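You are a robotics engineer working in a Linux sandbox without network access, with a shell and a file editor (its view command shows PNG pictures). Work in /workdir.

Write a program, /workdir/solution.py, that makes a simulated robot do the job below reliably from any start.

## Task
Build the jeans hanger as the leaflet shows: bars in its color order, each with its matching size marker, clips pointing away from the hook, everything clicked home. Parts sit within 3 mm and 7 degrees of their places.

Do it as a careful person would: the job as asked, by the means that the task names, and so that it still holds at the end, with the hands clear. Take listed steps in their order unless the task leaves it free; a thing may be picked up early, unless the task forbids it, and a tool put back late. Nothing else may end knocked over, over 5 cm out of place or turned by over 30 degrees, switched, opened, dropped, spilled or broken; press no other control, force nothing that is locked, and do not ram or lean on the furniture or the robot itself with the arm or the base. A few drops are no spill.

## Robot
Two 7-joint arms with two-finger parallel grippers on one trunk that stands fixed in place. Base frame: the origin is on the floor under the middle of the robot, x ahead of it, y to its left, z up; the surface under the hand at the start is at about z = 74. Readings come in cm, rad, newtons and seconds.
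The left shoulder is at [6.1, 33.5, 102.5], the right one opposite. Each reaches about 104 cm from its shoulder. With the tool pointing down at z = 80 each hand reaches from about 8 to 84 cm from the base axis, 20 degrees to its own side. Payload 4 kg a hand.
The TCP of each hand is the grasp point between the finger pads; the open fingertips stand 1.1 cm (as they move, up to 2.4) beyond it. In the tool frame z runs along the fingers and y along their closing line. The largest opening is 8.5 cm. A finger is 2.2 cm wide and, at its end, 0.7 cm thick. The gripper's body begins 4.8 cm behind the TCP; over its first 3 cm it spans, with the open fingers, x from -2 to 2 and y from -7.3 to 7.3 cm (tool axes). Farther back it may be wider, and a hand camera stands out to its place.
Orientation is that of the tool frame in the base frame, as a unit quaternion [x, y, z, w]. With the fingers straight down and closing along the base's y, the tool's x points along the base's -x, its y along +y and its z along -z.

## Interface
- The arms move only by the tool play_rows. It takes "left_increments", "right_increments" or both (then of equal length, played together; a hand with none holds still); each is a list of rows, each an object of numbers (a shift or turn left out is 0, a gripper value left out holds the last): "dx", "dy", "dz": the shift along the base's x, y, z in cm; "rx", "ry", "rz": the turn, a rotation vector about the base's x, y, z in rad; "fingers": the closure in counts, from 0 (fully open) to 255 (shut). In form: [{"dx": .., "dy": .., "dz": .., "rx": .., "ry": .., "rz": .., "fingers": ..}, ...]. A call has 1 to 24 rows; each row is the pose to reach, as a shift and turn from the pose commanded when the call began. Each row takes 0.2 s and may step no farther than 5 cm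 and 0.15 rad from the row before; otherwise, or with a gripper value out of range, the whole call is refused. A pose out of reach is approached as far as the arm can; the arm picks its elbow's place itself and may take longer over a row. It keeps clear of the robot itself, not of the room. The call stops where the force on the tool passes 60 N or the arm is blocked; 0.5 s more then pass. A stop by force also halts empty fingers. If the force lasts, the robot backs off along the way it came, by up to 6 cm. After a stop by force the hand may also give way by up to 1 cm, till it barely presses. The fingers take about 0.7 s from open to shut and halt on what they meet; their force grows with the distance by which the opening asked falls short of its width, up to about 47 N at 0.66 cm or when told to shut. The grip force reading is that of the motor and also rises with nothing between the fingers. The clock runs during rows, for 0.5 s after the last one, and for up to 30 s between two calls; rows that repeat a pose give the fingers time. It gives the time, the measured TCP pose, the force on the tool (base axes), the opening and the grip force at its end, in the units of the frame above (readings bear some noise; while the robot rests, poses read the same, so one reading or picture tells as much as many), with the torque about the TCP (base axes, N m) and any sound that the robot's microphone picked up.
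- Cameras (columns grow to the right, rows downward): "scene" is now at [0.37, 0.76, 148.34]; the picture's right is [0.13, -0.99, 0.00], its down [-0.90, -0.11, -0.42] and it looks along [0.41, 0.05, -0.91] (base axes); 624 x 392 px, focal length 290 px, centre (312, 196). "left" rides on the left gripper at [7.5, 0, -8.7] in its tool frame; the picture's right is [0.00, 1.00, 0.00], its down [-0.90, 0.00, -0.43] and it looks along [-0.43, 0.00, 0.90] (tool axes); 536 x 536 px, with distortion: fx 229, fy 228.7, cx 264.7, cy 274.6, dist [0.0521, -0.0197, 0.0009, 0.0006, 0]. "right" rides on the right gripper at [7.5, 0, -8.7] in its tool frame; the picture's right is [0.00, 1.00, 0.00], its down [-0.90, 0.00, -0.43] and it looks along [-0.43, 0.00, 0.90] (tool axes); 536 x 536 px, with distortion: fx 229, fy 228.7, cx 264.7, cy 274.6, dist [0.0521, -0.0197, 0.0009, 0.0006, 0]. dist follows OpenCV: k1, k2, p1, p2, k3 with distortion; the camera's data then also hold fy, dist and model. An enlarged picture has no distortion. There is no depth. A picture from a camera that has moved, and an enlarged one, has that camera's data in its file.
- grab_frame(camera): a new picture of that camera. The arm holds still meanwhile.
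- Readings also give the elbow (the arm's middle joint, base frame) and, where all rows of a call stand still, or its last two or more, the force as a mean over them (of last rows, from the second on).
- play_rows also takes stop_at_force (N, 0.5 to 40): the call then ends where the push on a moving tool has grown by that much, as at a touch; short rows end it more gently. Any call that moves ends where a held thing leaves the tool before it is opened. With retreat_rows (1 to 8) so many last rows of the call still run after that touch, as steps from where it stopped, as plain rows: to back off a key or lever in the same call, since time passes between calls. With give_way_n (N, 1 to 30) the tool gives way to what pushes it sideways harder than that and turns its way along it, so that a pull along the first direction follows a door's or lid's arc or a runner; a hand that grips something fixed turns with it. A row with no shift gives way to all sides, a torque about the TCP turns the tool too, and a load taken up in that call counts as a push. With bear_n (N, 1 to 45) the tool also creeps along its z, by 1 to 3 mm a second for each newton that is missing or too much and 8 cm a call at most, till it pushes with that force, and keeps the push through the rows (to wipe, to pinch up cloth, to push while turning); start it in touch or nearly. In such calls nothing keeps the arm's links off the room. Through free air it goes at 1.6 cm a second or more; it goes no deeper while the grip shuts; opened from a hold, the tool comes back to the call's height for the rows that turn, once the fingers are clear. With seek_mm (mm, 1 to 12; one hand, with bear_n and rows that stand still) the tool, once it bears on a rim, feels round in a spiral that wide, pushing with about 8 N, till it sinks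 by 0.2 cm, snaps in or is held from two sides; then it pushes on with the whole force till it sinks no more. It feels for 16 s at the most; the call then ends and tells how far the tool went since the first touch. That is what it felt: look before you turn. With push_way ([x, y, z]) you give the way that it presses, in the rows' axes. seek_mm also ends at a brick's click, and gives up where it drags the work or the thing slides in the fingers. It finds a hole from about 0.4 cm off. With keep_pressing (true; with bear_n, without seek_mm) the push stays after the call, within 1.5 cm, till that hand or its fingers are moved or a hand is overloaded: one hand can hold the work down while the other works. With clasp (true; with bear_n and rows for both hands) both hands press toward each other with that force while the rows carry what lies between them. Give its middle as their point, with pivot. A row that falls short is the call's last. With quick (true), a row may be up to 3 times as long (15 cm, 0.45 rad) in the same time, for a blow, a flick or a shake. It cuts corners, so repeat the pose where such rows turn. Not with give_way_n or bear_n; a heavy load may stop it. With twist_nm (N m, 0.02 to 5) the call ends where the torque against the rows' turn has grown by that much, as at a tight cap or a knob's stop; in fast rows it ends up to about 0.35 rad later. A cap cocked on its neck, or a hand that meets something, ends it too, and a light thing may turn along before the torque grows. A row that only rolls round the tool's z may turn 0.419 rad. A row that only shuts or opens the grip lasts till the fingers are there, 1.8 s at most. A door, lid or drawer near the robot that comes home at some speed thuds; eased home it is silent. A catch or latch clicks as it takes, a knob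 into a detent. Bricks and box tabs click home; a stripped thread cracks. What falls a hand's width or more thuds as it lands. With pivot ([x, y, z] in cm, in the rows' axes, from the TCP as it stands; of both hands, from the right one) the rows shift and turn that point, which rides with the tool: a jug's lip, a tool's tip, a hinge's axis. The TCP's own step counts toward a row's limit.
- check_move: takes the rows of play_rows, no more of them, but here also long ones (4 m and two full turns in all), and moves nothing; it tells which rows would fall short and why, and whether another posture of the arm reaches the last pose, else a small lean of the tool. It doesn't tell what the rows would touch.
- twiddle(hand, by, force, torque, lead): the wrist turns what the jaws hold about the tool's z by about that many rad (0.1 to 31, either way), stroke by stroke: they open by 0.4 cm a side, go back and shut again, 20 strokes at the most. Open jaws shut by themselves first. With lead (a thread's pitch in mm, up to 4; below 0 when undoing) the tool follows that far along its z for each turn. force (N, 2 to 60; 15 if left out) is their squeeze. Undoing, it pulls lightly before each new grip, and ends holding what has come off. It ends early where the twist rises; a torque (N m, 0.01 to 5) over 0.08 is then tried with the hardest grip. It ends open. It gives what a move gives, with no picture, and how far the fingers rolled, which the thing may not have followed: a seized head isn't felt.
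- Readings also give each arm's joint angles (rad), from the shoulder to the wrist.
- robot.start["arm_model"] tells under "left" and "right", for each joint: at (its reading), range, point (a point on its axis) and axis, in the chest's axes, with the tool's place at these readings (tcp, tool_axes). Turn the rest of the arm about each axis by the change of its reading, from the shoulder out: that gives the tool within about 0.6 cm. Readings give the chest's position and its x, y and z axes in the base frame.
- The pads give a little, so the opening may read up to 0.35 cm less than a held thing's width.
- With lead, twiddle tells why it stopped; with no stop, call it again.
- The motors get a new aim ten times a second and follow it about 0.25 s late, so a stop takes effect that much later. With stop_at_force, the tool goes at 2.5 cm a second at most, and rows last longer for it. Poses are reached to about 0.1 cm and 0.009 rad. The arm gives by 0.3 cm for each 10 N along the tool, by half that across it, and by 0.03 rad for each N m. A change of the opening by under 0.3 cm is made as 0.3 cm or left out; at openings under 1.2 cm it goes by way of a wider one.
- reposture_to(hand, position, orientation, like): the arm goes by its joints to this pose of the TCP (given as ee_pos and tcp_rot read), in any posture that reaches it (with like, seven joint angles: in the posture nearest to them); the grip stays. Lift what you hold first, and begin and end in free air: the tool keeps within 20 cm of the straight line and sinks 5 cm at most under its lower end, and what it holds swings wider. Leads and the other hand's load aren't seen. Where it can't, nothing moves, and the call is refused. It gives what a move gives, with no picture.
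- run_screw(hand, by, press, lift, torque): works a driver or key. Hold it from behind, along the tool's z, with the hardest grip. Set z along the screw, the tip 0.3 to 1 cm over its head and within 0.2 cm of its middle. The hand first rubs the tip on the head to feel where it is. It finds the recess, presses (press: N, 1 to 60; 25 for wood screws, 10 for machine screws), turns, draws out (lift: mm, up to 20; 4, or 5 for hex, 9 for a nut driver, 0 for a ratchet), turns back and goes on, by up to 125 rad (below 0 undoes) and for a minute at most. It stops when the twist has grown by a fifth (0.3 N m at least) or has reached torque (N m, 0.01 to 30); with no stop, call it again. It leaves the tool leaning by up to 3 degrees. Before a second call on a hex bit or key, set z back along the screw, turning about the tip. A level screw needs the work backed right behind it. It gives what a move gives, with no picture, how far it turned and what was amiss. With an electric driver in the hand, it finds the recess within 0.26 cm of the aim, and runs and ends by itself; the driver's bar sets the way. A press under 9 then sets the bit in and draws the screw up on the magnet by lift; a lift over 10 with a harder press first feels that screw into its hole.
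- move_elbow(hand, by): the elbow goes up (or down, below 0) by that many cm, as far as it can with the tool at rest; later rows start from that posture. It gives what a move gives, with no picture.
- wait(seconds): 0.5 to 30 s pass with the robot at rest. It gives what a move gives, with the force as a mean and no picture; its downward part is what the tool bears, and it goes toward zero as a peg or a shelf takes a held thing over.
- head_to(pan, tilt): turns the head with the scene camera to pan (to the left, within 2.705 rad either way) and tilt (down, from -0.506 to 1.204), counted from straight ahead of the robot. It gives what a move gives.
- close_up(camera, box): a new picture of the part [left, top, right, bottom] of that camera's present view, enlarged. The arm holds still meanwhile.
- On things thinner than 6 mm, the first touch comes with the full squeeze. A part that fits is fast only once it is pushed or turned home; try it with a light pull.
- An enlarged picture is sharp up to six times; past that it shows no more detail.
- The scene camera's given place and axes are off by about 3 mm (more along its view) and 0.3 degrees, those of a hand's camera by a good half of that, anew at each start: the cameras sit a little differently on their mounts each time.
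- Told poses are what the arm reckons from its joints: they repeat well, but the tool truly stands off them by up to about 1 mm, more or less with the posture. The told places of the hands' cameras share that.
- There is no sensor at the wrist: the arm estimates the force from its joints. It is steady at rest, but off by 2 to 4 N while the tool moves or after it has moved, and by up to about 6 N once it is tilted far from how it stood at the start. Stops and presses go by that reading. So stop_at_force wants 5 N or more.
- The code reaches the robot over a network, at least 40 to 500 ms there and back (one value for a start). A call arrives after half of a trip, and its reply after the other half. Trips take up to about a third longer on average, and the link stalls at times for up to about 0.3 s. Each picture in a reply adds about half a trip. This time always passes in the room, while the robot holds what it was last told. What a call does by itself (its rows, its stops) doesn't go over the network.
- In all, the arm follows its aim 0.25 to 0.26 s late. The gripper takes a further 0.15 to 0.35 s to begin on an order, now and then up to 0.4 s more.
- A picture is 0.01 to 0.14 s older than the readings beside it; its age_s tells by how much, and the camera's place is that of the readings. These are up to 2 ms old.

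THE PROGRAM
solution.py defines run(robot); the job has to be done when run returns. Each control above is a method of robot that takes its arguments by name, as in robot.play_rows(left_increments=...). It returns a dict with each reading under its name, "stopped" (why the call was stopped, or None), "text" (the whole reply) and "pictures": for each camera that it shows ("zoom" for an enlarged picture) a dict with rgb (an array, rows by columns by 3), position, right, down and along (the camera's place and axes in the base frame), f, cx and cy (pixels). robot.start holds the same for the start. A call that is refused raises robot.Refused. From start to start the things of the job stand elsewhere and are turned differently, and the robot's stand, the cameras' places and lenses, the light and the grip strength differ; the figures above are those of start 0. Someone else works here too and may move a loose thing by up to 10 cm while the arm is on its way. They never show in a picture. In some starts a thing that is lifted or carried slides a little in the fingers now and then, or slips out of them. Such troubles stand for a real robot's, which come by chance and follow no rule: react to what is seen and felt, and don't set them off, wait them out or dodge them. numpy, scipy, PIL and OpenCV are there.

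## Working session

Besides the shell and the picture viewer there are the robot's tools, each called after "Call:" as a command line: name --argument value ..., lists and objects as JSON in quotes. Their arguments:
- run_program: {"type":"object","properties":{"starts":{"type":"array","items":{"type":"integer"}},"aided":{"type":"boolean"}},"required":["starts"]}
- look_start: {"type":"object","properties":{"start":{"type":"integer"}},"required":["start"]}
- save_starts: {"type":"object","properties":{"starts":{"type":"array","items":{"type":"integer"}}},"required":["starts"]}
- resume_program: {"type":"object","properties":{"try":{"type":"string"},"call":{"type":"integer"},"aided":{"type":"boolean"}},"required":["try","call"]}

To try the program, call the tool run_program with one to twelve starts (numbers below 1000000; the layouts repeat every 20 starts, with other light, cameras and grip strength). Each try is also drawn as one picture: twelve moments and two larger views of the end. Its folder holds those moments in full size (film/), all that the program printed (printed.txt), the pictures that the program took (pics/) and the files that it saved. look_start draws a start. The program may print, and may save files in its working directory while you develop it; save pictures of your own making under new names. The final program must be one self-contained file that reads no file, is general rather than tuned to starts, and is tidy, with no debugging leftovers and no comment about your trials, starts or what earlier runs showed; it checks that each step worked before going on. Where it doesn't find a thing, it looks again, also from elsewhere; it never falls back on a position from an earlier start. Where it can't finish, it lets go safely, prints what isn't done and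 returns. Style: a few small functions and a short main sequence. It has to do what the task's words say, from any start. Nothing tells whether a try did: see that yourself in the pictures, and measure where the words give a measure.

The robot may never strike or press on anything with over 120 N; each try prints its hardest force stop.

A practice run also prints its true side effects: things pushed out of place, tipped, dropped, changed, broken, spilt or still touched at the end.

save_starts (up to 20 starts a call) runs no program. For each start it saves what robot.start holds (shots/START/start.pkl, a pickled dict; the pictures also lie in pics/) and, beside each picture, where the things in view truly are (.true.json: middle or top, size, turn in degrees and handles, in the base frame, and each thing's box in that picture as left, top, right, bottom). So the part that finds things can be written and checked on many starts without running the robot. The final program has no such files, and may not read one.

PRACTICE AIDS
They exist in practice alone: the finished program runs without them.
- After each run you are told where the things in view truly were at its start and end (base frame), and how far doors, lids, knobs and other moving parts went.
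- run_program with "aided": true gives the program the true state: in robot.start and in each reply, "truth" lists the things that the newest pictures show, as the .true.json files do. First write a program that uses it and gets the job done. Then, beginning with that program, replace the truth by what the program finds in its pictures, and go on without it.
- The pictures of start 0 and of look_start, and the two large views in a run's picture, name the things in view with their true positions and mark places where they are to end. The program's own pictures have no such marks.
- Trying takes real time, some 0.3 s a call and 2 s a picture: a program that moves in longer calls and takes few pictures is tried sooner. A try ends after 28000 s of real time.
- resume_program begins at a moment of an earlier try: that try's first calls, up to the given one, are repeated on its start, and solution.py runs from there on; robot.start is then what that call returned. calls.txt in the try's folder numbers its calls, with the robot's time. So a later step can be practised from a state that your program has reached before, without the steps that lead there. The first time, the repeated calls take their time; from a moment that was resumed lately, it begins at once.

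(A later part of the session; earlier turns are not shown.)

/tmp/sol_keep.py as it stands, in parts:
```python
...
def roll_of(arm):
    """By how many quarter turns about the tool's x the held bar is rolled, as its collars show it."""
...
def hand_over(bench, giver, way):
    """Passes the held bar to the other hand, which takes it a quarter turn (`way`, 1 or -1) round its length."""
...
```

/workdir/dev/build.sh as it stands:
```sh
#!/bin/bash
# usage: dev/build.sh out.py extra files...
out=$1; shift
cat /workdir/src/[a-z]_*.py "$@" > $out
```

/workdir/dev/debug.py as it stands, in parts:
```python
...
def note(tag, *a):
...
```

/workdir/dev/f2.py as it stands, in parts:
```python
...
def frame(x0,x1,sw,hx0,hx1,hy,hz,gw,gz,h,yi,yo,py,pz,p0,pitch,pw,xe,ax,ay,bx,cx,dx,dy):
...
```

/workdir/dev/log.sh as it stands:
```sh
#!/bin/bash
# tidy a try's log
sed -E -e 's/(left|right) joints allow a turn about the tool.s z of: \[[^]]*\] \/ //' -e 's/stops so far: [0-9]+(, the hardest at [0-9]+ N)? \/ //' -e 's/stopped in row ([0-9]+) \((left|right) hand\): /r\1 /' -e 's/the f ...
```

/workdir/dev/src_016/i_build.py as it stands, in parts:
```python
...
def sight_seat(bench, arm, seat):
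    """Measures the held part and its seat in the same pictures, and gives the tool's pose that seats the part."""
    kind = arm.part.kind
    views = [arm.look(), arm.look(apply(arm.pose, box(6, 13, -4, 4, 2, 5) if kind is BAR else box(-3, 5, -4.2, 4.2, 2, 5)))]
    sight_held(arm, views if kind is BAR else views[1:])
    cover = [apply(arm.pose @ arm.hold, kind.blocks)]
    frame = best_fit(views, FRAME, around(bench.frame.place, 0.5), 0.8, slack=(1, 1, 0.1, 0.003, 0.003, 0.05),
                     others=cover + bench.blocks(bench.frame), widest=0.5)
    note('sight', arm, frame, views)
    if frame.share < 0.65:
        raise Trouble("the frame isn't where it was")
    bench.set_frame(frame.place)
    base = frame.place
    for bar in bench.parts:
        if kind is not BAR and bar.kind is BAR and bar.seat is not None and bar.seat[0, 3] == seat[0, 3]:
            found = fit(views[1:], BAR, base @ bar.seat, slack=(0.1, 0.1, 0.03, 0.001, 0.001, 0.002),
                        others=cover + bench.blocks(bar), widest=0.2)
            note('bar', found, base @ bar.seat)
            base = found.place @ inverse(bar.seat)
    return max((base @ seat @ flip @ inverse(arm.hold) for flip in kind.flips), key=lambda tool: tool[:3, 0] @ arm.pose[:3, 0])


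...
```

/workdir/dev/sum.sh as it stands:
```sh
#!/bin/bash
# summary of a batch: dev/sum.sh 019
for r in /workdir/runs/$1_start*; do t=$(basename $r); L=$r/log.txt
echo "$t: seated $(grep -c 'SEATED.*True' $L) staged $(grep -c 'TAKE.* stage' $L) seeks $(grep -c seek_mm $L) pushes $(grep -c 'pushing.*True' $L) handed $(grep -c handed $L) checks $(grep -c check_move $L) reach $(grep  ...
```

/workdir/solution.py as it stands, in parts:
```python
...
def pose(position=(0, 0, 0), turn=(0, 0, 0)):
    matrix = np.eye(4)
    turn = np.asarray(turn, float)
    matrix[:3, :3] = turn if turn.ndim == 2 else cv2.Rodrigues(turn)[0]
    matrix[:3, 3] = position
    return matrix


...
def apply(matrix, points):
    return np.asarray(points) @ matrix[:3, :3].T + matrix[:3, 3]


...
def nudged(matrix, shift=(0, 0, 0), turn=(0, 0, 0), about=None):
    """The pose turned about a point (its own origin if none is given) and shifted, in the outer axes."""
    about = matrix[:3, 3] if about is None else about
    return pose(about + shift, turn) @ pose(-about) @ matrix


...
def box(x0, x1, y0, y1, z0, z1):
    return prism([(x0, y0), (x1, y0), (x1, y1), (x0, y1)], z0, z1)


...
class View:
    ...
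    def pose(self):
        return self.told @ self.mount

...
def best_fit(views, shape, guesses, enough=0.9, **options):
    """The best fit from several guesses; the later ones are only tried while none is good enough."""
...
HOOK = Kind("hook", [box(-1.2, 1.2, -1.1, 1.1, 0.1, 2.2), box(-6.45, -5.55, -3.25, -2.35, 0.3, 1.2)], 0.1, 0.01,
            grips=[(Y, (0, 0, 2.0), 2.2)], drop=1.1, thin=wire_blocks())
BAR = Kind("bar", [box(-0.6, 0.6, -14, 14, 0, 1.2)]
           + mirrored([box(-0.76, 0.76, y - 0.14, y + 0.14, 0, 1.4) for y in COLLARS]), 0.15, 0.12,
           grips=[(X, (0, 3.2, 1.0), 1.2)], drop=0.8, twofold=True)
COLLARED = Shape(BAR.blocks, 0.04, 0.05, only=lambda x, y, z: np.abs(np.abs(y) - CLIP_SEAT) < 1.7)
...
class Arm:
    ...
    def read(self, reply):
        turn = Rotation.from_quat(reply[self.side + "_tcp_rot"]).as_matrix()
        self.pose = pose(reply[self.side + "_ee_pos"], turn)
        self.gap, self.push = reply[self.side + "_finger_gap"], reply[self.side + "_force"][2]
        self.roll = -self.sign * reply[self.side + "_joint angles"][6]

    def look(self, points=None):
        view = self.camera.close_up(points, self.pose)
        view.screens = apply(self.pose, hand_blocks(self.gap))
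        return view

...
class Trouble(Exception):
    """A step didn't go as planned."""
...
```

```bash
cd /workdir; python3 - <<'E'
p='src/i_build.py'; s=open(p).read()
a=s.index('def roll_of('); b=s.index('def hand_over(')
s=s[:a]+'''def roll_of(arm):
    """By how many quarter turns about the tool's x the held bar is rolled, as its collars show it."""
    view, held, axes = arm.look(apply(arm.pose, box(3, 8, -3, 3, 2, 3))), arm.pose @ arm.hold, arm.pose[:3, :3]
    fits = {}
    for quarters in (0, 1, -1, 2):
        guesses = [nudged(held, 0.3 * slide * axes[:, 0], quarters * np.pi / 2 * axes[:, 0], apply(held, 0.6 * Z))
                   for slide in sorted(range(-4, 5), key=abs)]
        fits[quarters] = best_fit([view], COLLARED, guesses, 0.97, slack=(0.5, 0.05, 0.1, 0.01, 0.02, 0.01), axes=axes, widest=0.35)
    note('roll', arm, view, fits)
    best = max(fits, key=lambda quarters: fits[quarters].merit - 6 * abs(quarters))
    return best if fits[best].share > 0.85 else 0


'''+s[b:]
s=s.replace('''    if frame.share < 0.65:
        raise Trouble("the frame isn't where it was")''','''    if frame.share < (0.65 if kind in (HOOK, BAR) else 0.5):
        raise Trouble("the frame isn't where it was")''')
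s=s.replace('''            note('bar', found, base @ bar.seat)
''','''            note('bar', found, base @ bar.seat)
            if found.share < 0.55:
                raise Trouble(f"the {bar.name} isn't where it was")
''')
open(p,'w').write(s)
E
dev/build.sh solution.py dev/debug.py; python3 -m pyflakes solution.py 2>&1 | head; python3 -c "compile(open('solution.py').read(),'s','exec')"
```

```text
python3.13: No module named pyflakes
```

Call:
run_program --starts '[24,25,32,33,35,22,21,27,29,31,36,37]' --aided true

```text
start 24: the program ran to its end; ended at 1304 s after 783 calls; force stops 0; side effects: none; picture: runs/022_start24/film.png
truly, at the start (base frame, cm): hanger frame middle [40.1, -0.7, 75.4], turned -90.0 degrees; hanger hook middle [29.5, 21.1, 75.7], turned -90.0 degrees; pink hanger bar middle [40.1, 34.5, 75.3], turned -90.0 degrees; teal hanger bar middle [44.7, 43.4, 75.3], turned -96.0 degrees; yellow hanger bar middle [34.6, 29.8, 75.3], turned 89.0 degrees; purple hanger bar middle [51.2, 38.6, 75.3], turned -91.0 degrees; hanger clip middle [33.4, -24.9, 75.6], turned -50.0 degrees; hanger clip middle [39.7, -26.4, 75.8], turned -98.0 degrees; hanger clip middle [46.3, -26.4, 75.8], turned -87.0 degrees; hanger clip middle [58.0, -26.1, 75.4], turned -120.0 degrees; hanger clip middle [32.4, -38.7, 75.6], turned -129.0 degrees; hanger clip middle [40.0, -35.4, 75.8], turned -87.0 degrees; hanger clip middle [45.9, -33.6, 75.6], turned -25.0 degrees; hanger clip middle [53.6, -35.8, 75.6], turned 154.0 degrees; pink size marker middle [25.9, -28.1, 75.7], turned 100.0 degrees; teal size marker middle [49.8, -42.0, 75.4], turned -114.0 degrees
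truly, at the end (base frame, cm): hanger frame middle [39.9, -0.7, 75.4], turned -91.0 degrees; hanger hook middle [40.1, 18.7, 76.2], turned -91.0 degrees; pink hanger bar middle [40.0, 6.5, 76.1], turned -91.0 degrees; teal hanger bar middle [39.9, -1.0, 76.1], turned -91.0 degrees; yellow hanger bar middle [39.8, -8.5, 76.1], turned 89.0 degrees; purple hanger bar middle [39.8, -16.0, 76.1], turned -91.0 degrees; hanger clip middle [31.2, -17.6, 76.2], turned -91.0 degrees; hanger clip middle [31.4, -2.6, 76.2], turned -91.0 degrees; hanger clip middle [31.3, -10.1, 76.2], turned -91.0 degrees; hanger clip middle [48.3, -10.3, 76.2], turned -91.0 degrees; hanger clip middle [48.2, -17.8, 76.2], turned -91.0 degrees; hanger clip middle [31.5, 4.9, 76.2], turned -91.0 degrees; hanger clip middle [48.4, -2.8, 76.2], turned -91.0 degrees; hanger clip middle [48.5, 4.7, 76.2], turned -90.0 degrees; pink size marker middle [40.0, 6.5, 76.1], turned 90.0 degrees; teal size marker middle [39.9, -1.0, 76.1], turned -90.0 degrees
[781] The hanger is built.
[783] real 1652 s cpu 116

start 25: the program ran to its end; ended at 1241 s after 759 calls; force stops 0; side effects: none; picture: runs/022_start25/film.png
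truly, at the start (base frame, cm): hanger frame middle [45.5, 4.5, 75.4], turned -90.0 degrees; hanger hook middle [35.1, 26.3, 75.7], turned -90.0 degrees; pink hanger bar middle [45.8, 39.6, 75.3], turned -90.0 degrees; teal hanger bar middle [45.9, 48.6, 75.3], turned -90.0 degrees; yellow hanger bar middle [45.8, 35.1, 75.3], turned -90.0 degrees; purple hanger bar middle [45.8, 44.1, 75.3], turned -90.0 degrees; hanger clip middle [38.9, -19.5, 75.6], turned 25.0 degrees; hanger clip middle [47.0, -25.4, 75.6], turned -101.0 degrees; hanger clip middle [46.6, -18.7, 75.6], turned 14.0 degrees; hanger clip middle [58.9, -21.8, 75.6], turned 77.0 degrees; hanger clip middle [38.5, -30.2, 75.8], turned -98.0 degrees; hanger clip middle [45.3, -32.7, 75.6], turned -101.0 degrees; hanger clip middle [63.1, -31.7, 75.4], turned -74.0 degrees; hanger clip middle [57.4, -30.3, 75.8], turned -98.0 degrees; pink size marker middle [26.7, -22.5, 75.1], turned -9.0 degrees; teal size marker middle [27.7, -29.5, 75.4], turned 11.0 degrees
truly, at the end (base frame, cm): hanger frame middle [45.4, 4.2, 75.4], turned -91.0 degrees; hanger hook middle [45.5, 23.5, 76.2], turned -90.0 degrees; pink hanger bar middle [45.5, 11.3, 76.1], turned -91.0 degrees; teal hanger bar middle [45.4, 3.8, 76.1], turned -91.0 degrees; yellow hanger bar middle [45.3, -3.7, 76.1], turned -91.0 degrees; purple hanger bar middle [45.2, -11.2, 76.1], turned -91.0 degrees; hanger clip middle [54.0, 9.5, 76.2], turned -91.0 degrees; hanger clip middle [53.9, 2.0, 76.2], turned -91.0 degrees; hanger clip middle [36.7, -12.8, 76.2], turned -91.0 degrees; hanger clip middle [36.8, -5.3, 76.2], turned -91.0 degrees; hanger clip middle [37.0, 9.7, 76.2], turned -91.0 degrees; hanger clip middle [53.7,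 -13.0, 76.2], turned -91.0 degrees; hanger clip middle [53.8, -5.5, 76.2], turned -91.0 degrees; hanger clip middle [36.9, 2.2, 76.2], turned -91.0 degrees; pink size marker middle [45.5, 11.3, 76.1], turned 90.0 degrees; teal size marker middle [45.4, 3.8, 76.1], turned -91.0 degrees
[685] Looking again: no purple marker can be taken.
[757] The hanger is built.
[759] real 1544 s cpu 112

start 32: the program ran to its end; ended at 1158 s after 707 calls; force stops 0; side effects: none; picture: runs/022_start32/film.png
truly, at the start (base frame, cm): hanger frame middle [45.1, 9.3, 75.4], turned -90.0 degrees; hanger hook middle [34.5, 31.1, 75.7], turned -90.0 degrees; pink hanger bar middle [45.1, 44.5, 75.3], turned -90.0 degrees; teal hanger bar middle [45.1, 53.5, 75.3], turned -90.0 degrees; yellow hanger bar middle [45.1, 40.0, 75.3], turned -90.0 degrees; purple hanger bar middle [45.1, 49.0, 75.3], turned -90.0 degrees; hanger clip middle [34.3, -22.5, 75.6], turned -37.0 degrees; hanger clip middle [40.6, -16.8, 75.6], turned -11.0 degrees; hanger clip middle [52.9, -17.6, 75.6], turned 107.0 degrees; hanger clip middle [60.9, -14.5, 75.6], turned -51.0 degrees; hanger clip middle [38.5, -30.5, 75.6], turned -154.0 degrees; hanger clip middle [45.0, -25.4, 75.8], turned -87.0 degrees; hanger clip middle [51.9, -27.9, 75.6], turned 77.0 degrees; hanger clip middle [59.3, -25.9, 75.6], turned 179.0 degrees; pink size marker middle [34.8, -16.0, 75.7], turned -110.0 degrees; teal size marker middle [27.3, -23.5, 75.4], turned 5.0 degrees
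truly, at the end (base frame, cm): hanger frame middle [45.1, 8.9, 75.4], turned -90.0 degrees; hanger hook middle [45.1, 28.2, 76.2], turned -90.0 degrees; pink hanger bar middle [45.2, 16.1, 76.1], turned -90.0 degrees; teal hanger bar middle [45.1, 8.6, 76.1], turned 90.0 degrees; yellow hanger bar middle [45.1, 1.1, 76.1], turned -90.0 degrees; purple hanger bar middle [45.0, -6.4, 76.1], turned -90.0 degrees; hanger clip middle [36.5, -8.1, 76.2], turned -91.0 degrees; hanger clip middle [53.6, 6.8, 76.2], turned -90.0 degrees; hanger clip middle [36.6, 6.9, 76.2], turned -90.0 degrees; hanger clip middle [53.5, -0.7, 76.2], turned -90.0 degrees; hanger clip middle [53.6, 14.3, 76.2], turned -91.0 degrees; hanger clip middle [36.7, 14.4, 76.2], turned -91.0 degrees; hanger clip middle [53.5, -8.2, 76.2], turned -91.0 degrees; hanger clip middle [36.5, -0.6, 76.2], turned -91.0 degrees; pink size marker middle [45.2, 16.1, 76.1], turned -90.0 degrees; teal size marker middle [45.1, 8.6, 76.1], turned 90.0 degrees
[273] Looking again: the black clip slipped out of the fingers.
[705] The hanger is built.
[707] real 1460 s cpu 110

start 33: the program ran to its end; ended at 1215 s after 722 calls; force stops 0; side effects: none; picture: runs/022_start33/film.png
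truly, at the start (base frame, cm): hanger frame middle [40.1, -0.6, 75.4], turned -90.0 degrees; hanger hook middle [29.5, 21.1, 75.7], turned -90.0 degrees; pink hanger bar middle [40.1, 34.5, 75.3], turned -90.0 degrees; teal hanger bar middle [40.1, 43.5, 75.3], turned -90.0 degrees; yellow hanger bar middle [40.1, 30.0, 75.3], turned -90.0 degrees; purple hanger bar middle [40.1, 39.0, 75.3], turned -90.0 degrees; hanger clip middle [31.9, -27.0, 75.6], turned -49.0 degrees; hanger clip middle [38.3, -25.9, 75.6], turned -61.0 degrees; hanger clip middle [46.7, -22.8, 75.6], turned -96.0 degrees; hanger clip middle [67.3, -32.2, 75.0], turned 149.0 degrees; hanger clip middle [33.4, -35.4, 75.8], turned -98.0 degrees; hanger clip middle [37.2, -33.6, 75.6], turned -95.0 degrees; hanger clip middle [45.7, -37.0, 75.6], turned -39.0 degrees; hanger clip middle [52.3, -35.4, 75.8], turned -98.0 degrees; pink size marker middle [23.0, -28.0, 75.4], turned 135.0 degrees; teal size marker middle [23.0, -38.4, 75.5], turned 56.0 degrees
truly, at the end (base frame, cm): hanger frame middle [40.2, -0.8, 75.4], turned -91.0 degrees; hanger hook middle [40.3, 18.5, 76.2], turned -91.0 degrees; pink hanger bar middle [40.3, 6.3, 76.1], turned -91.0 degrees; teal hanger bar middle [40.2, -1.2, 76.1], turned -91.0 degrees; yellow hanger bar middle [40.1, -8.7, 76.1], turned -91.0 degrees; purple hanger bar middle [40.1, -16.2, 76.1], turned -91.0 degrees; hanger clip middle [48.7, -3.0, 76.2], turned -91.0 degrees; hanger clip middle [31.5, -17.8, 76.2], turned -91.0 degrees; hanger clip middle [48.8, 4.5, 76.2], turned -90.0 degrees; hanger clip middle [48.6, -10.5, 76.2], turned -91.0 degrees; hanger clip middle [31.7, -2.8, 76.2], turned -91.0 degrees; hanger clip middle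 [48.5, -18.0, 76.2], turned -91.0 degrees; hanger clip middle [31.6, -10.3, 76.2], turned -90.0 degrees; hanger clip middle [31.8, 4.7, 76.2], turned -92.0 degrees; pink size marker middle [40.3, 6.3, 76.1], turned -90.0 degrees; teal size marker middle [40.2, -1.2, 76.1], turned 89.0 degrees
[720] The hanger is built.
[722] real 1557 s cpu 109

start 35: the program ran to its end; ended at 1042 s after 620 calls; force stops 0; side effects: none; picture: runs/022_start35/film.png
truly, at the start (base frame, cm): hanger frame middle [50.1, -0.6, 75.4], turned -90.0 degrees; hanger hook middle [39.5, 21.1, 75.7], turned -90.0 degrees; pink hanger bar middle [54.5, 33.9, 75.3], turned -92.0 degrees; teal hanger bar middle [50.1, 43.5, 75.3], turned -90.0 degrees; yellow hanger bar middle [50.1, 30.0, 75.3], turned -90.0 degrees; purple hanger bar middle [50.1, 39.0, 75.3], turned -90.0 degrees; hanger clip middle [43.8, -26.4, 75.8], turned -84.0 degrees; hanger clip middle [49.7, -26.4, 75.8], turned -98.0 degrees; hanger clip middle [56.3, -26.4, 75.8], turned -87.0 degrees; hanger clip middle [74.8, -26.9, 75.0], turned -171.0 degrees; hanger clip middle [60.6, -41.5, 75.5], turned 179.0 degrees; hanger clip middle [50.0, -35.4, 75.8], turned -87.0 degrees; hanger clip middle [45.8, -38.9, 75.6], turned 82.0 degrees; hanger clip middle [62.8, -34.2, 75.6], turned 149.0 degrees; pink size marker middle [37.1, -28.8, 75.7], turned -90.0 degrees; teal size marker middle [54.1, -42.7, 75.0], turned 0.0 degrees
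truly, at the end (base frame, cm): hanger frame middle [50.1, -1.3, 75.4], turned -90.0 degrees; hanger hook middle [49.9, 18.1, 76.2], turned -90.0 degrees; pink hanger bar middle [50.1, 5.9, 76.1], turned -90.0 degrees; teal hanger bar middle [50.1, -1.6, 76.1], turned -90.0 degrees; yellow hanger bar middle [50.2, -9.1, 76.1], turned -90.0 degrees; purple hanger bar middle [50.2, -16.6, 76.1], turned -90.0 degrees; hanger clip middle [41.6, 4.2, 76.2], turned -90.0 degrees; hanger clip middle [41.7, -18.3, 76.2], turned -90.0 degrees; hanger clip middle [41.6, -3.3, 76.2], turned -90.0 degrees; hanger clip middle [58.7, -18.3, 76.2], turned -90.0 degrees; hanger clip middle [58.7, -10.8, 76.2], turned -90.0 degrees; hanger clip middle [41.6, -10.8, 76.2], turned -90.0 degrees; hanger clip middle [58.6, 4.2, 76.2], turned -90.0 degrees; hanger clip middle [58.6, -3.3, 76.2], turned -90.0 degrees; pink size marker middle [50.1, 5.9, 76.1], turned -90.0 degrees; teal size marker middle [50.1, -1.6, 76.1], turned 90.0 degrees
[618] The hanger is built.
[620] real 1460 s cpu 84

start 22: the program ran to its end; ended at 647 s after 330 calls; force stops 0; side effects: none; picture: runs/022_start22/film.png
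truly, at the start (base frame, cm): hanger frame middle [55.1, -0.6, 75.4], turned -90.0 degrees; hanger hook middle [44.5, 21.1, 75.7], turned -90.0 degrees; pink hanger bar middle [55.1, 34.5, 75.3], turned -90.0 degrees; teal hanger bar middle [61.0, 42.7, 75.3], turned 86.0 degrees; yellow hanger bar middle [55.1, 30.0, 75.3], turned -90.0 degrees; purple hanger bar middle [55.1, 39.0, 75.3], turned -90.0 degrees; hanger clip middle [47.9, -21.3, 75.6], turned 0.0 degrees; hanger clip middle [54.7, -26.4, 75.8], turned -98.0 degrees; hanger clip middle [61.3, -26.4, 75.8], turned -87.0 degrees; hanger clip middle [76.3, -28.5, 75.0], turned 123.0 degrees; hanger clip middle [50.1, -36.1, 75.6], turned 111.0 degrees; hanger clip middle [55.6, -37.1, 75.6], turned -75.0 degrees; hanger clip middle [61.4, -35.4, 75.8], turned -84.0 degrees; hanger clip middle [72.9, -35.3, 75.4], turned -29.0 degrees; pink size marker middle [42.1, -28.8, 75.7], turned -90.0 degrees; teal size marker middle [43.8, -38.1, 75.7], turned -18.0 degrees
truly, at the end (base frame, cm): hanger frame middle [55.2, -0.8, 75.4], turned -90.0 degrees; hanger hook middle [55.1, 18.5, 76.2], turned -90.0 degrees; pink hanger bar middle [55.2, 6.3, 76.1], turned -90.0 degrees; teal hanger bar middle [55.2, -1.2, 76.1], turned 90.0 degrees; yellow hanger bar middle [55.2, -8.7, 76.1], turned -90.0 degrees; purple hanger bar middle [55.2, 39.0, 75.3], turned -90.0 degrees; hanger clip middle [47.9, -21.3, 75.6], turned 0.0 degrees; hanger clip middle [54.7, -26.4, 75.8], turned -98.0 degrees; hanger clip middle [61.4, -26.4, 75.8], turned -87.0 degrees; hanger clip middle [76.3, -28.5, 75.0], turned 123.0 degrees; hanger clip middle [50.1, -36.2, 75.6], turned 111.0 degrees; hanger clip middle [55.7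, -37.2, 75.6], turned -75.0 degrees; hanger clip middle [61.5, -35.4, 75.8], turned -84.0 degrees; hanger clip middle [73.0, -35.3, 75.4], turned -29.0 degrees; pink size marker middle [42.2, -28.8, 75.7], turned -90.0 degrees; teal size marker middle [43.9, -38.1, 75.7], turned -18.0 degrees
[208] Looking again: no purple bar can be taken.
[232] Looking again: no purple bar can be taken.
[256] Looking again: no purple bar can be taken.
[280] Looking again: no purple bar can be taken.
[304] Looking again: no purple bar can be taken.
[328] Looking again: no purple bar can be taken.
[328] Not finished: a bar couldn't be fitted. Not fitted: purple bar, black clip, black clip, black clip, black clip, black clip, black clip, black clip, black clip, pink marker, teal marker, yellow marker, purple marker.
[330] real 1054 s cpu 248

start 21: the program ran to its end; ended at 1112 s after 716 calls; force stops 0; side effects: none; picture: runs/022_start21/film.png
truly, at the start (base frame, cm): hanger frame middle [50.5, 4.8, 75.4], turned -90.0 degrees; hanger hook middle [40.1, 26.6, 75.7], turned -90.0 degrees; pink hanger bar middle [50.8, 39.9, 75.3], turned -90.0 degrees; teal hanger bar middle [50.9, 48.9, 75.3], turned -90.0 degrees; yellow hanger bar middle [50.8, 35.4, 75.3], turned -90.0 degrees; purple hanger bar middle [50.8, 44.4, 75.3], turned -90.0 degrees; hanger clip middle [42.8, -19.9, 75.6], turned 102.0 degrees; hanger clip middle [49.9, -21.0, 75.8], turned -98.0 degrees; hanger clip middle [55.1, -23.0, 75.6], turned 96.0 degrees; hanger clip middle [61.6, -19.7, 75.6], turned 31.0 degrees; hanger clip middle [43.6, -29.9, 75.8], turned -98.0 degrees; hanger clip middle [49.2, -30.5, 75.6], turned 81.0 degrees; hanger clip middle [54.0, -36.9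, 75.4], turned -70.0 degrees; hanger clip middle [63.0, -32.9, 75.6], turned 109.0 degrees; pink size marker middle [32.6, -21.6, 75.4], turned 115.0 degrees; teal size marker middle [44.3, -36.4, 75.4], turned -121.0 degrees
truly, at the end (base frame, cm): hanger frame middle [50.6, 4.5, 75.4], turned -90.0 degrees; hanger hook middle [50.5, 23.8, 76.2], turned -90.0 degrees; pink hanger bar middle [50.6, 11.6, 76.1], turned -90.0 degrees; teal hanger bar middle [50.6, 4.1, 76.1], turned -90.0 degrees; yellow hanger bar middle [50.6, -3.4, 76.1], turned -90.0 degrees; purple hanger bar middle [50.6, -10.9, 76.1], turned -90.0 degrees; hanger clip middle [42.1, -12.5, 76.2], turned -91.0 degrees; hanger clip middle [42.1, 10.0, 76.2], turned -90.0 degrees; hanger clip middle [59.1, 2.4, 76.2], turned -91.0 degrees; hanger clip middle [59.1, 9.9, 76.2], turned -90.0 degrees; hanger clip middle [42.1, 2.5, 76.2], turned -90.0 degrees; hanger clip middle [42.1, -5.0, 76.2], turned -90.0 degrees; hanger clip middle [59.1, -5.1, 76.2], turned -90.0 degrees; hanger clip middle [59.1, -12.6, 76.2], turned -90.0 degrees; pink size marker middle [50.6, 11.6, 76.1], turned 90.0 degrees; teal size marker middle [50.6, 4.1, 76.1], turned -90.0 degrees
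[70] Looking again: the fingers missed the black hook.
[129] Looking again: the pink bar slipped out of the fingers.
[714] The hanger is built.
[716] real 1523 s cpu 137

start 27: the program ran to its end; ended at 1311 s after 824 calls; force stops 0; side effects: none; picture: runs/022_start27/film.png
truly, at the start (base frame, cm): hanger frame middle [50.1, -0.6, 75.4], turned -90.0 degrees; hanger hook middle [39.5, 21.1, 75.7], turned -90.0 degrees; pink hanger bar middle [50.1, 34.5, 75.3], turned -90.0 degrees; teal hanger bar middle [50.1, 43.5, 75.3], turned -90.0 degrees; yellow hanger bar middle [50.1, 30.0, 75.3], turned -90.0 degrees; purple hanger bar middle [50.1, 39.0, 75.3], turned -90.0 degrees; hanger clip middle [34.6, -26.2, 75.6], turned -137.0 degrees; hanger clip middle [50.8, -24.5, 75.6], turned 71.0 degrees; hanger clip middle [56.3, -26.4, 75.8], turned -87.0 degrees; hanger clip middle [63.7, -29.4, 75.6], turned 88.0 degrees; hanger clip middle [43.4, -35.4, 75.8], turned -98.0 degrees; hanger clip middle [52.9, -34.4, 75.6], turned -90.0 degrees; hanger clip middle [58.2, -34.1, 75.6], turned -89.0 degrees; hanger clip middle [64.7, -39.1, 75.6], turned -74.0 degrees; pink size marker middle [32.3, -8.1, 75.4], turned 34.0 degrees; teal size marker middle [40.7, -40.9, 75.7], turned -179.0 degrees
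truly, at the end (base frame, cm): hanger frame middle [49.9, -0.9, 75.4], turned -90.0 degrees; hanger hook middle [49.8, 18.4, 76.2], turned -90.0 degrees; pink hanger bar middle [49.9, 6.2, 76.1], turned -90.0 degrees; teal hanger bar middle [49.9, -1.3, 76.1], turned -90.0 degrees; yellow hanger bar middle [49.9, -8.8, 76.1], turned -90.0 degrees; purple hanger bar middle [49.8, -16.3, 76.1], turned -90.0 degrees; hanger clip middle [58.4, 4.5, 76.2], turned -90.0 degrees; hanger clip middle [41.3, -10.4, 76.2], turned -91.0 degrees; hanger clip middle [41.4, 4.6, 76.2], turned -90.0 degrees; hanger clip middle [41.3, -17.9, 76.2], turned -90.0 degrees; hanger clip middle [41.4, -2.9, 76.2], turned -90.0 degrees; hanger clip middle [58.3, -10.5, 76.2], turned -90.0 degrees; hanger clip middle [58.4, -3.0, 76.2], turned -91.0 degrees; hanger clip middle [58.3, -18.0, 76.2], turned -91.0 degrees; pink size marker middle [49.9, 6.2, 76.1], turned 90.0 degrees; teal size marker middle [49.9, -1.3, 76.1], turned 90.0 degrees
[70] Looking again: the fingers missed the black hook.
[734] Looking again: the fingers met something beside the purple marker.
[748] Looking again: the fingers met something beside the purple marker.
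[762] Looking again: the fingers met something beside the purple marker.
[776] Looking again: the fingers met something beside the purple marker.
[790] Looking again: the fingers met something beside the purple marker.
[822] The hanger is built.
[824] real 1700 s cpu 150

start 29: the program ran to its end; ended at 1017 s after 665 calls; force stops 0; side effects: none; picture: runs/022_start29/film.png
truly, at the start (base frame, cm): hanger frame middle [45.1, -0.6, 75.4], turned -90.0 degrees; hanger hook middle [34.5, 24.1, 75.7], turned -4.0 degrees; pink hanger bar middle [45.1, 34.5, 75.3], turned -90.0 degrees; teal hanger bar middle [45.1, 43.5, 75.3], turned -90.0 degrees; yellow hanger bar middle [45.1, 30.0, 75.3], turned -90.0 degrees; purple hanger bar middle [45.1, 39.0, 75.3], turned -90.0 degrees; hanger clip middle [38.1, -32.8, 75.6], turned -15.0 degrees; hanger clip middle [44.7, -26.4, 75.8], turned -98.0 degrees; hanger clip middle [51.3, -26.4, 75.8], turned -87.0 degrees; hanger clip middle [58.7, -21.8, 75.6], turned 13.0 degrees; hanger clip middle [58.8, -33.1, 75.6], turned 22.0 degrees; hanger clip middle [38.8, -38.2, 75.6], turned 163.0 degrees; hanger clip middle [51.4, -35.4, 75.8], turned -84.0 degrees; hanger clip middle [57.2, -39.7, 75.6], turned 25.0 degrees; pink size marker middle [39.4, -23.8, 75.7], turned -133.0 degrees; teal size marker middle [45.9, -35.3, 75.7], turned -146.0 degrees
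truly, at the end (base frame, cm): hanger frame middle [45.1, -1.0, 75.4], turned -90.0 degrees; hanger hook middle [45.0, 18.3, 76.2], turned -90.0 degrees; pink hanger bar middle [45.1, 6.1, 76.1], turned -90.0 degrees; teal hanger bar middle [45.1, -1.4, 76.1], turned -90.0 degrees; yellow hanger bar middle [45.1, -8.9, 76.1], turned -90.0 degrees; purple hanger bar middle [45.0, -16.4, 76.1], turned -90.0 degrees; hanger clip middle [53.6, -3.1, 76.2], turned -90.0 degrees; hanger clip middle [36.6, -3.0, 76.2], turned -90.0 degrees; hanger clip middle [36.5, -10.5, 76.2], turned -91.0 degrees; hanger clip middle [53.6, 4.4, 76.2], turned -90.0 degrees; hanger clip middle [53.5, -10.6, 76.2], turned -90.0 degrees; hanger clip middle [36.5, -18.0, 76.2], turned -90.0 degrees; hanger clip middle [36.6, 4.5, 76.2], turned -90.0 degrees; hanger clip middle [53.5, -18.1, 76.2], turned -90.0 degrees; pink size marker middle [45.1, 6.1, 76.1], turned -90.0 degrees; teal size marker middle [45.1, -1.4, 76.1], turned -90.0 degrees
[232] Looking again: the fingers missed the black clip.
[663] The hanger is built.
[665] real 1394 s cpu 118

start 31: the program ran to its end; ended at 1261 s after 736 calls; force stops 0; side effects: none; picture: runs/022_start31/film.png
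truly, at the start (base frame, cm): hanger frame middle [50.1, 9.3, 75.4], turned -90.0 degrees; hanger hook middle [56.4, 32.3, 75.7], turned 172.0 degrees; pink hanger bar middle [45.4, 44.9, 75.3], turned -88.0 degrees; teal hanger bar middle [50.1, 53.5, 75.3], turned -90.0 degrees; yellow hanger bar middle [50.1, 40.0, 75.3], turned -90.0 degrees; purple hanger bar middle [50.1, 49.0, 75.3], turned -90.0 degrees; hanger clip middle [39.4, -17.5, 75.6], turned 61.0 degrees; hanger clip middle [49.5, -12.6, 75.6], turned -39.0 degrees; hanger clip middle [56.3, -16.4, 75.8], turned -87.0 degrees; hanger clip middle [75.0, -21.9, 75.0], turned 101.0 degrees; hanger clip middle [40.1, -24.3, 75.6], turned -179.0 degrees; hanger clip middle [49.6, -30.9, 75.6], turned -57.0 degrees; hanger clip middle [60.3, -28.7, 75.6], turned -113.0 degrees; hanger clip middle [67.4, -30.2, 75.5], turned -10.0 degrees; pink size marker middle [32.3, 6.9, 75.4], turned 164.0 degrees; teal size marker middle [47.9, -23.8, 75.7], turned -130.0 degrees
truly, at the end (base frame, cm): hanger frame middle [50.2, 9.3, 75.4], turned -89.0 degrees; hanger hook middle [49.8, 28.6, 76.2], turned -89.0 degrees; pink hanger bar middle [50.1, 16.4, 76.1], turned -89.0 degrees; teal hanger bar middle [50.2, 8.9, 76.1], turned -89.0 degrees; yellow hanger bar middle [50.3, 1.4, 76.1], turned -89.0 degrees; purple hanger bar middle [50.4, -6.1, 76.1], turned -89.0 degrees; hanger clip middle [41.7, 7.1, 76.2], turned -89.0 degrees; hanger clip middle [58.7, 7.3, 76.2], turned -89.0 degrees; hanger clip middle [41.6, 14.6, 76.2], turned -90.0 degrees; hanger clip middle [58.8, -0.2, 76.2], turned -90.0 degrees; hanger clip middle [41.9, -7.9, 76.2], turned -88.0 degrees; hanger clip middle [58.6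, 14.8, 76.2], turned -89.0 degrees; hanger clip middle [41.8, -0.4, 76.2], turned -90.0 degrees; hanger clip middle [58.9, -7.7, 76.2], turned -89.0 degrees; pink size marker middle [50.1, 16.4, 76.1], turned 91.0 degrees; teal size marker middle [50.2, 8.9, 76.1], turned -89.0 degrees
[313] Looking again: the fingers met something beside the black clip.
[734] The hanger is built.
[736] real 1626 s cpu 123

start 36: the program ran to its end; ended at 1101 s after 713 calls; force stops 0; side effects: none; picture: runs/022_start36/film.png
truly, at the start (base frame, cm): hanger frame middle [55.1, 9.3, 75.4], turned -90.0 degrees; hanger hook middle [44.5, 31.1, 75.7], turned -90.0 degrees; pink hanger bar middle [58.3, 45.3, 75.3], turned -91.0 degrees; teal hanger bar middle [55.1, 53.5, 75.3], turned -90.0 degrees; yellow hanger bar middle [55.1, 40.0, 75.3], turned -90.0 degrees; purple hanger bar middle [55.1, 49.0, 75.3], turned -90.0 degrees; hanger clip middle [48.8, -16.4, 75.8], turned -84.0 degrees; hanger clip middle [54.8, -17.5, 75.6], turned 8.0 degrees; hanger clip middle [62.4, -13.9, 75.6], turned 157.0 degrees; hanger clip middle [40.9, -12.8, 75.6], turned -55.0 degrees; hanger clip middle [67.0, -29.9, 75.6], turned -75.0 degrees; hanger clip middle [55.0, -25.4, 75.8], turned -87.0 degrees; hanger clip middle [47.9, -30.1, 75.6], turned -179.0 degrees; hanger clip middle [67.6, -23.6, 75.6], turned 25.0 degrees; pink size marker middle [47.8, -22.5, 75.7], turned 144.0 degrees; teal size marker middle [40.2, -32.0, 75.4], turned -48.0 degrees
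truly, at the end (base frame, cm): hanger frame middle [55.1, 8.9, 75.4], turned -90.0 degrees; hanger hook middle [55.0, 28.3, 76.2], turned -90.0 degrees; pink hanger bar middle [55.1, 16.1, 76.1], turned -90.0 degrees; teal hanger bar middle [55.1, 8.6, 76.1], turned -90.0 degrees; yellow hanger bar middle [55.1, 1.1, 76.1], turned -90.0 degrees; purple hanger bar middle [55.1, -6.4, 76.1], turned -90.0 degrees; hanger clip middle [46.6, 6.9, 76.2], turned -90.0 degrees; hanger clip middle [46.6, -0.6, 76.2], turned -90.0 degrees; hanger clip middle [46.6, -8.1, 76.2], turned -90.0 degrees; hanger clip middle [63.6, 6.9, 76.2], turned -90.0 degrees; hanger clip middle [63.6, -8.1, 76.2], turned -90.0 degrees; hanger clip middle [46.6, 14.4, 76.2], turned -90.0 degrees; hanger clip middle [63.7, 14.4, 76.2], turned -90.0 degrees; hanger clip middle [63.6, -0.6, 76.2], turned -90.0 degrees; pink size marker middle [55.1, 16.1, 76.1], turned 90.0 degrees; teal size marker middle [55.1, 8.6, 76.1], turned -90.0 degrees
[618] Looking again: the teal marker slipped out of the fingers.
[711] The hanger is built.
[713] real 1472 s cpu 115

start 37: the program ran to its end; ended at 977 s after 620 calls; force stops 0; side effects: none; picture: runs/022_start37/film.png
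truly, at the start (base frame, cm): hanger frame middle [50.1, -0.6, 75.4], turned -90.0 degrees; hanger hook middle [39.5, 21.1, 75.7], turned -90.0 degrees; pink hanger bar middle [48.3, 34.7, 75.3], turned 92.0 degrees; teal hanger bar middle [50.1, 43.5, 75.3], turned -90.0 degrees; yellow hanger bar middle [50.1, 30.0, 75.3], turned -90.0 degrees; purple hanger bar middle [50.1, 39.0, 75.3], turned -90.0 degrees; hanger clip middle [32.4, -14.1, 75.3], turned -82.0 degrees; hanger clip middle [50.9, -26.3, 75.6], turned 75.0 degrees; hanger clip middle [56.3, -26.4, 75.8], turned -87.0 degrees; hanger clip middle [62.6, -24.4, 75.6], turned -54.0 degrees; hanger clip middle [43.4, -35.4, 75.8], turned -98.0 degrees; hanger clip middle [50.0, -35.4, 75.8], turned -87.0 degrees; hanger clip middle [56.4, -35.4, 75.8], turned -84.0 degrees; hanger clip middle [61.7, -42.1, 75.4], turned -54.0 degrees; pink size marker middle [32.2, -30.3, 75.4], turned 168.0 degrees; teal size marker middle [37.6, -41.5, 75.6], turned 47.0 degrees
truly, at the end (base frame, cm): hanger frame middle [50.1, -1.0, 75.4], turned -90.0 degrees; hanger hook middle [50.0, 18.3, 76.2], turned -90.0 degrees; pink hanger bar middle [50.1, 6.1, 76.1], turned 90.0 degrees; teal hanger bar middle [50.1, -1.4, 76.1], turned -90.0 degrees; yellow hanger bar middle [50.0, -8.9, 76.1], turned -90.0 degrees; purple hanger bar middle [50.0, -16.4, 76.1], turned -90.0 degrees; hanger clip middle [58.5, -10.6, 76.2], turned -91.0 degrees; hanger clip middle [58.6, 4.4, 76.2], turned -91.0 degrees; hanger clip middle [41.6, -3.0, 76.2], turned -90.0 degrees; hanger clip middle [58.5, -3.1, 76.2], turned -91.0 degrees; hanger clip middle [41.6, 4.5, 76.2], turned -91.0 degrees; hanger clip middle [41.5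, -10.5, 76.2], turned -91.0 degrees; hanger clip middle [41.4, -18.0, 76.2], turned -91.0 degrees; hanger clip middle [58.5, -18.1, 76.2], turned -90.0 degrees; pink size marker middle [50.1, 6.1, 76.1], turned -91.0 degrees; teal size marker middle [50.1, -1.4, 76.1], turned 90.0 degrees
[618] The hanger is built.
[620] real 1280 s cpu 102
```

```bash
cd /workdir; dev/sum.sh 022; dev/log.sh 022_start22 | awk -F'[][ ]' '$2>=192 && $2<=210' | cut -c1-230 | awk 'NR<6 || NR%4==0'; echo; dev/log.sh 022_start27 | awk -F'[][ ]' '($2>=725 && $2<=750) || ($2>=790 && $2<=805) || ($2>=60 && $2<=82)' | cut -c1-170
```

```text
022_start21: seated 17 staged 7 seeks 4 pushes 3 handed 0 checks 1 reach 0 maxq1 1.32 minq2 0.33
022_start22: seated 4 staged 0 seeks 0 pushes 3 handed 0 checks 11 reach 0 maxq1 1.28 minq2 0.34
022_start24: seated 17 staged 7 seeks 1 pushes 2 handed 0 checks 94 reach 0 maxq1 1.7 minq2 0.33
022_start25: seated 17 staged 12 seeks 5 pushes 2 handed 0 checks 20 reach 0 maxq1 1.43 minq2 0.34
022_start27: seated 17 staged 11 seeks 4 pushes 2 handed 0 checks 11 reach 0 maxq1 1.58 minq2 0.33
022_start29: seated 17 staged 8 seeks 2 pushes 3 handed 0 checks 2 reach 0 maxq1 1.33 minq2 0.3
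022_start31: seated 17 staged 10 seeks 5 pushes 2 handed 0 checks 22 reach 0 maxq1 1.63 minq2 0.33
022_start32: seated 17 staged 8 seeks 1 pushes 2 handed 0 checks 9 reach 0 maxq1 1.63 minq2 0.33
022_start33: seated 17 staged 10 seeks 1 pushes 1 handed 0 checks 24 reach 0 maxq1 1.65 minq2 0.33
022_start35: seated 17 staged 6 seeks 1 pushes 3 handed 0 checks 2 reach 0 maxq1 1.27 minq2 0.33
022_start36: seated 17 staged 9 seeks 1 pushes 3 handed 0 checks 9 reach 0 maxq1 1.42 minq2 0.33
022_start37: seated 17 staged 6 seeks 3 pushes 1 handed 0 checks 8 reach 0 maxq1 1.3 minq2 0.33
[195 301s] held bar 0.91 [ 0.01 -0.02 -0.11 0.51 -0.09 0.29] err [ 0.21 0.08 -0.02] yaw 0 tilt 1/0 gap 1.20
[195 301s] sight 0.93 [ 0.07 0.11 0.02 -0.08 0.09 0.06]
[202 308s] settled 5 [-0.02 0.04 -0.01] [-0. 0. 0.]
[203 311s] left {'stop_at_force': 6} z 78.45 f 1 gap 1.20 r7 touch
[203 311s] height bar -0.03 off [-0.04 -0.02] turn [ 0.01 -0.02 -0.23] f 1
[207 318s] SEATED yellow bar True

[60 83s] surveyed level 74.70 missing []
[64 129s] look black hook 1.66 [ 39.6 17.08 74.62 -0. -0. -90.61] err [ 0. -0.03 0.07] yaw -1 tilt 0/0
[65 129s] TAKE black hook left seat cost 0.1 w 2.2 o 3.4 0 0 [39.6 17.08 78.47] [50.14 14.74 78.96]
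[70 136s] Looking again: the fingers missed the black hook.
[74 147s] frame 0.95 [ 50.1 -0.51 74.68 -0.04 -0.02 -90.16] err [0. 0.09 0.08] yaw -0 tilt 0/0
[725 1128s] right {'bear_n': 28, } z 78.50 f 27 gap 2.27 heard: snap
[725 1128s] height marker -0.04 off [-0.05 -0.01] turn [-0.06 -0.37 0.2 ] f 27
[727 1131s] SEATED yellow marker True
[730 1135s] look purple marker 1.74 [ 44.54 -41.07 74.51 0.21 -19.7 72.16] 
[731 1135s] TAKE purple marker right seat cost 0.6 w 2.3 o 2.9 0 0 [ 44.24 -42.03 77.33] [ 49.87 -16.23 78.1 ]
[734 1141s] right {'stop_at_force': 8} z 78.85 f 1 gap 2.88 r6 touch
[734 1141s] Looking again: the fingers met something beside the purple marker.
[738 1150s] frame 0.94 [ 49.87 -0.81 74.68 -0.01 -0. -90.47] err [-0.03 0.09 0.08] yaw -0 tilt 0/0
[744 1163s] look purple marker 1.76 [ 44.54 -41.08 74.5 0.48 -19.19 72.18] 
[745 1163s] TAKE purple marker right seat cost 0.6 w 2.3 o 2.9 0 0 [ 44.26 -42.03 77.33] [ 49.74 -16.16 78.1 ]
[748 1169s] right {'stop_at_force': 8} z 78.82 f 0 gap 2.88 r6 touch
[748 1169s] Looking again: the fingers met something beside the purple marker.
[790 1252s] right {'stop_at_force': 8} z 78.79 f 1 gap 2.88 r6 touch
[790 1252s] Looking again: the fingers met something beside the purple marker.
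[794 1261s] frame 0.93 [ 49.87 -0.82 74.68 -0.01 -0. -90.48] err [-0.03 0.08 0.08] yaw -0 tilt 0/0
[800 1274s] look purple marker 1.77 [ 44.67 -40.92 74.52 0.25 -19.37 71.76] 
[801 1274s] TAKE purple marker right seat cost 0.0 w 2.3 o 3.5 0 0 [ 44.38 -41.87 77.35] [ 49.74 -16.16 78.1 ]
```

```bash
cd /workdir; dev/log.sh 022_start25 | awk -F'[][ ]' '$2>=672 && $2<=730' | cut -c1-200 | head -24; echo; dev/log.sh 022_start31 | awk -F'[][ ]' '($2>=303 && $2<=335)' | cut -c1-170; echo; dev/log.sh 022_start21 | awk -F'[][ ]' '($2>=62 && $2<=84)' | cut -c1-170
```

```text
[672 1078s] settled 5 [ 0.02 -0.04 0.1 ] [0.01 0. 0.01]
[673 1080s] right {'stop_at_force': 6} z 79.79 f 1 gap 2.27 r5 touch
[673 1080s] height marker 1.77 off [-0.02 -0.02] turn [-0.05 0.04 0.04] f 1
[674 1082s] height marker 1.75 off [-0.03 -0.04] turn [-0.17 -0.18 -0.07] f 10
[675 1085s] right {'bear_n': 10, 'seek_mm': 2.5} z 77.95 f 0 gap 2.27 went [-0.08, -0.06, -1.81] / heard: snap / r1 it sank and bears again, or is held from two sides; the com
[675 1085s] height marker -0.07 off [-0.06 0.05] turn [ 0.98 -0.31 0.49] f 0
[677 1088s] SEATED yellow marker True
[681 1096s] look purple marker 1.84 [ 56.97 -36.74 74.98 90. -0. 13.48] 
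[685 1107s] look purple marker 1.83 [ 56.9 -36.57 74.7 90. 0. 13.57] 
[685 1107s] Looking again: no purple marker can be taken.
[689 1118s] frame 0.97 [ 45.27 4.12 74.66 0.03 0.02 -90.78] err [-0.13 -0.08 0.06] yaw 0 tilt 0/0
[695 1130s] look purple marker 1.86 [ 56.95 -36.58 74.81 90. 0. 13.88] 
[699 1141s] look purple marker 1.84 [ 57.07 -36.71 74.87 90. 0. 13.33] 
[700 1141s] check_move: right hand would fall short: row 9, 10, 11, 12, 13 (row 9: joint 7 at its end (1 is at the shoulder); short by 0.4 cm and 1.815 rad; another posture of the arm reaches th
[701 1141s] TAKE purple marker right stage cost 7.4 w 2.2 o 3.4 -12 0 [ 56.75 -37.91 77.62] [ 56.67 -31.67 78.72]
[715 1169s] look purple marker 1.78 [ 56.86 -33. 75.52 90. -0. 179.04] 
[716 1169s] TAKE purple marker right stage cost 0.8 w 2.3 o 3.5 -12 58 [ 56.9 -31.07 77.53] [ 55.87 -30.28 77.53]
[728 1191s] check_move: right hand would fall short: row 7, 8, 9, 10, 11 (row 7: joint 6, 7 at its end (1 is at the shoulder); short by 0.2 cm and 0.244 rad; another posture of the arm reaches t

[304 499s] right {'bear_n': 28, } z 77.61 f 28 gap 5.79 heard: snap
[304 499s] height clip 0.05 off [-0.01 0.01] turn [ 0.19 0.11 -0.04] f 28
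[306 503s] SEATED black clip True
[309 508s] look black clip 1.60 [ 41.99 -25.54 75.61 90. -0. -178.36] err [ 0.05 -0.09 0.01] yaw 1 tilt 90/90
[310 508s] TAKE black clip right stage cost 1.3 w 5.8 o 7.0 -24 58 [ 40.22 -23.36 77.24] [ 40. -24.81 77.3 ]
[313 514s] right {'stop_at_force': 8} z 77.79 f 2 gap 6.95 r7 touch
[313 514s] Looking again: the fingers met something beside the black clip.
[317 526s] frame 0.88 [ 50.14 9.38 74.64 0.05 0.11 -89.96] err [ 0.14 -0.02 0.04] yaw 0 tilt 0/0
[333 564s] look black clip 1.63 [ 62.29 -27.72 75.65 90. -0. -112.97] err [ 0.12 -0.12 0.05] yaw 0 tilt 90/90
[334 564s] TAKE black clip right stage cost 3.3 w 5.8 o 7.0 -24 58 [ 59.58 -28.42 77.28] [ 59.26 -24.61 77.3 ]

[64 125s] look black hook 1.65 [ 40.15 22.51 74.51 0. -0. -91.29] err [ 0. -0.1 -0.04] yaw -1 tilt 0/0
[65 125s] TAKE black hook left seat cost 0.1 w 2.2 o 3.4 0 0 [40.15 22.51 78.36] [50.59 20.06 78.95]
[70 132s] Looking again: the fingers missed the black hook.
[74 143s] frame 0.98 [ 50.52 4.81 74.73 -0.06 0. -90.27] err [0.02 0.01 0.13] yaw -0 tilt 0/0
```

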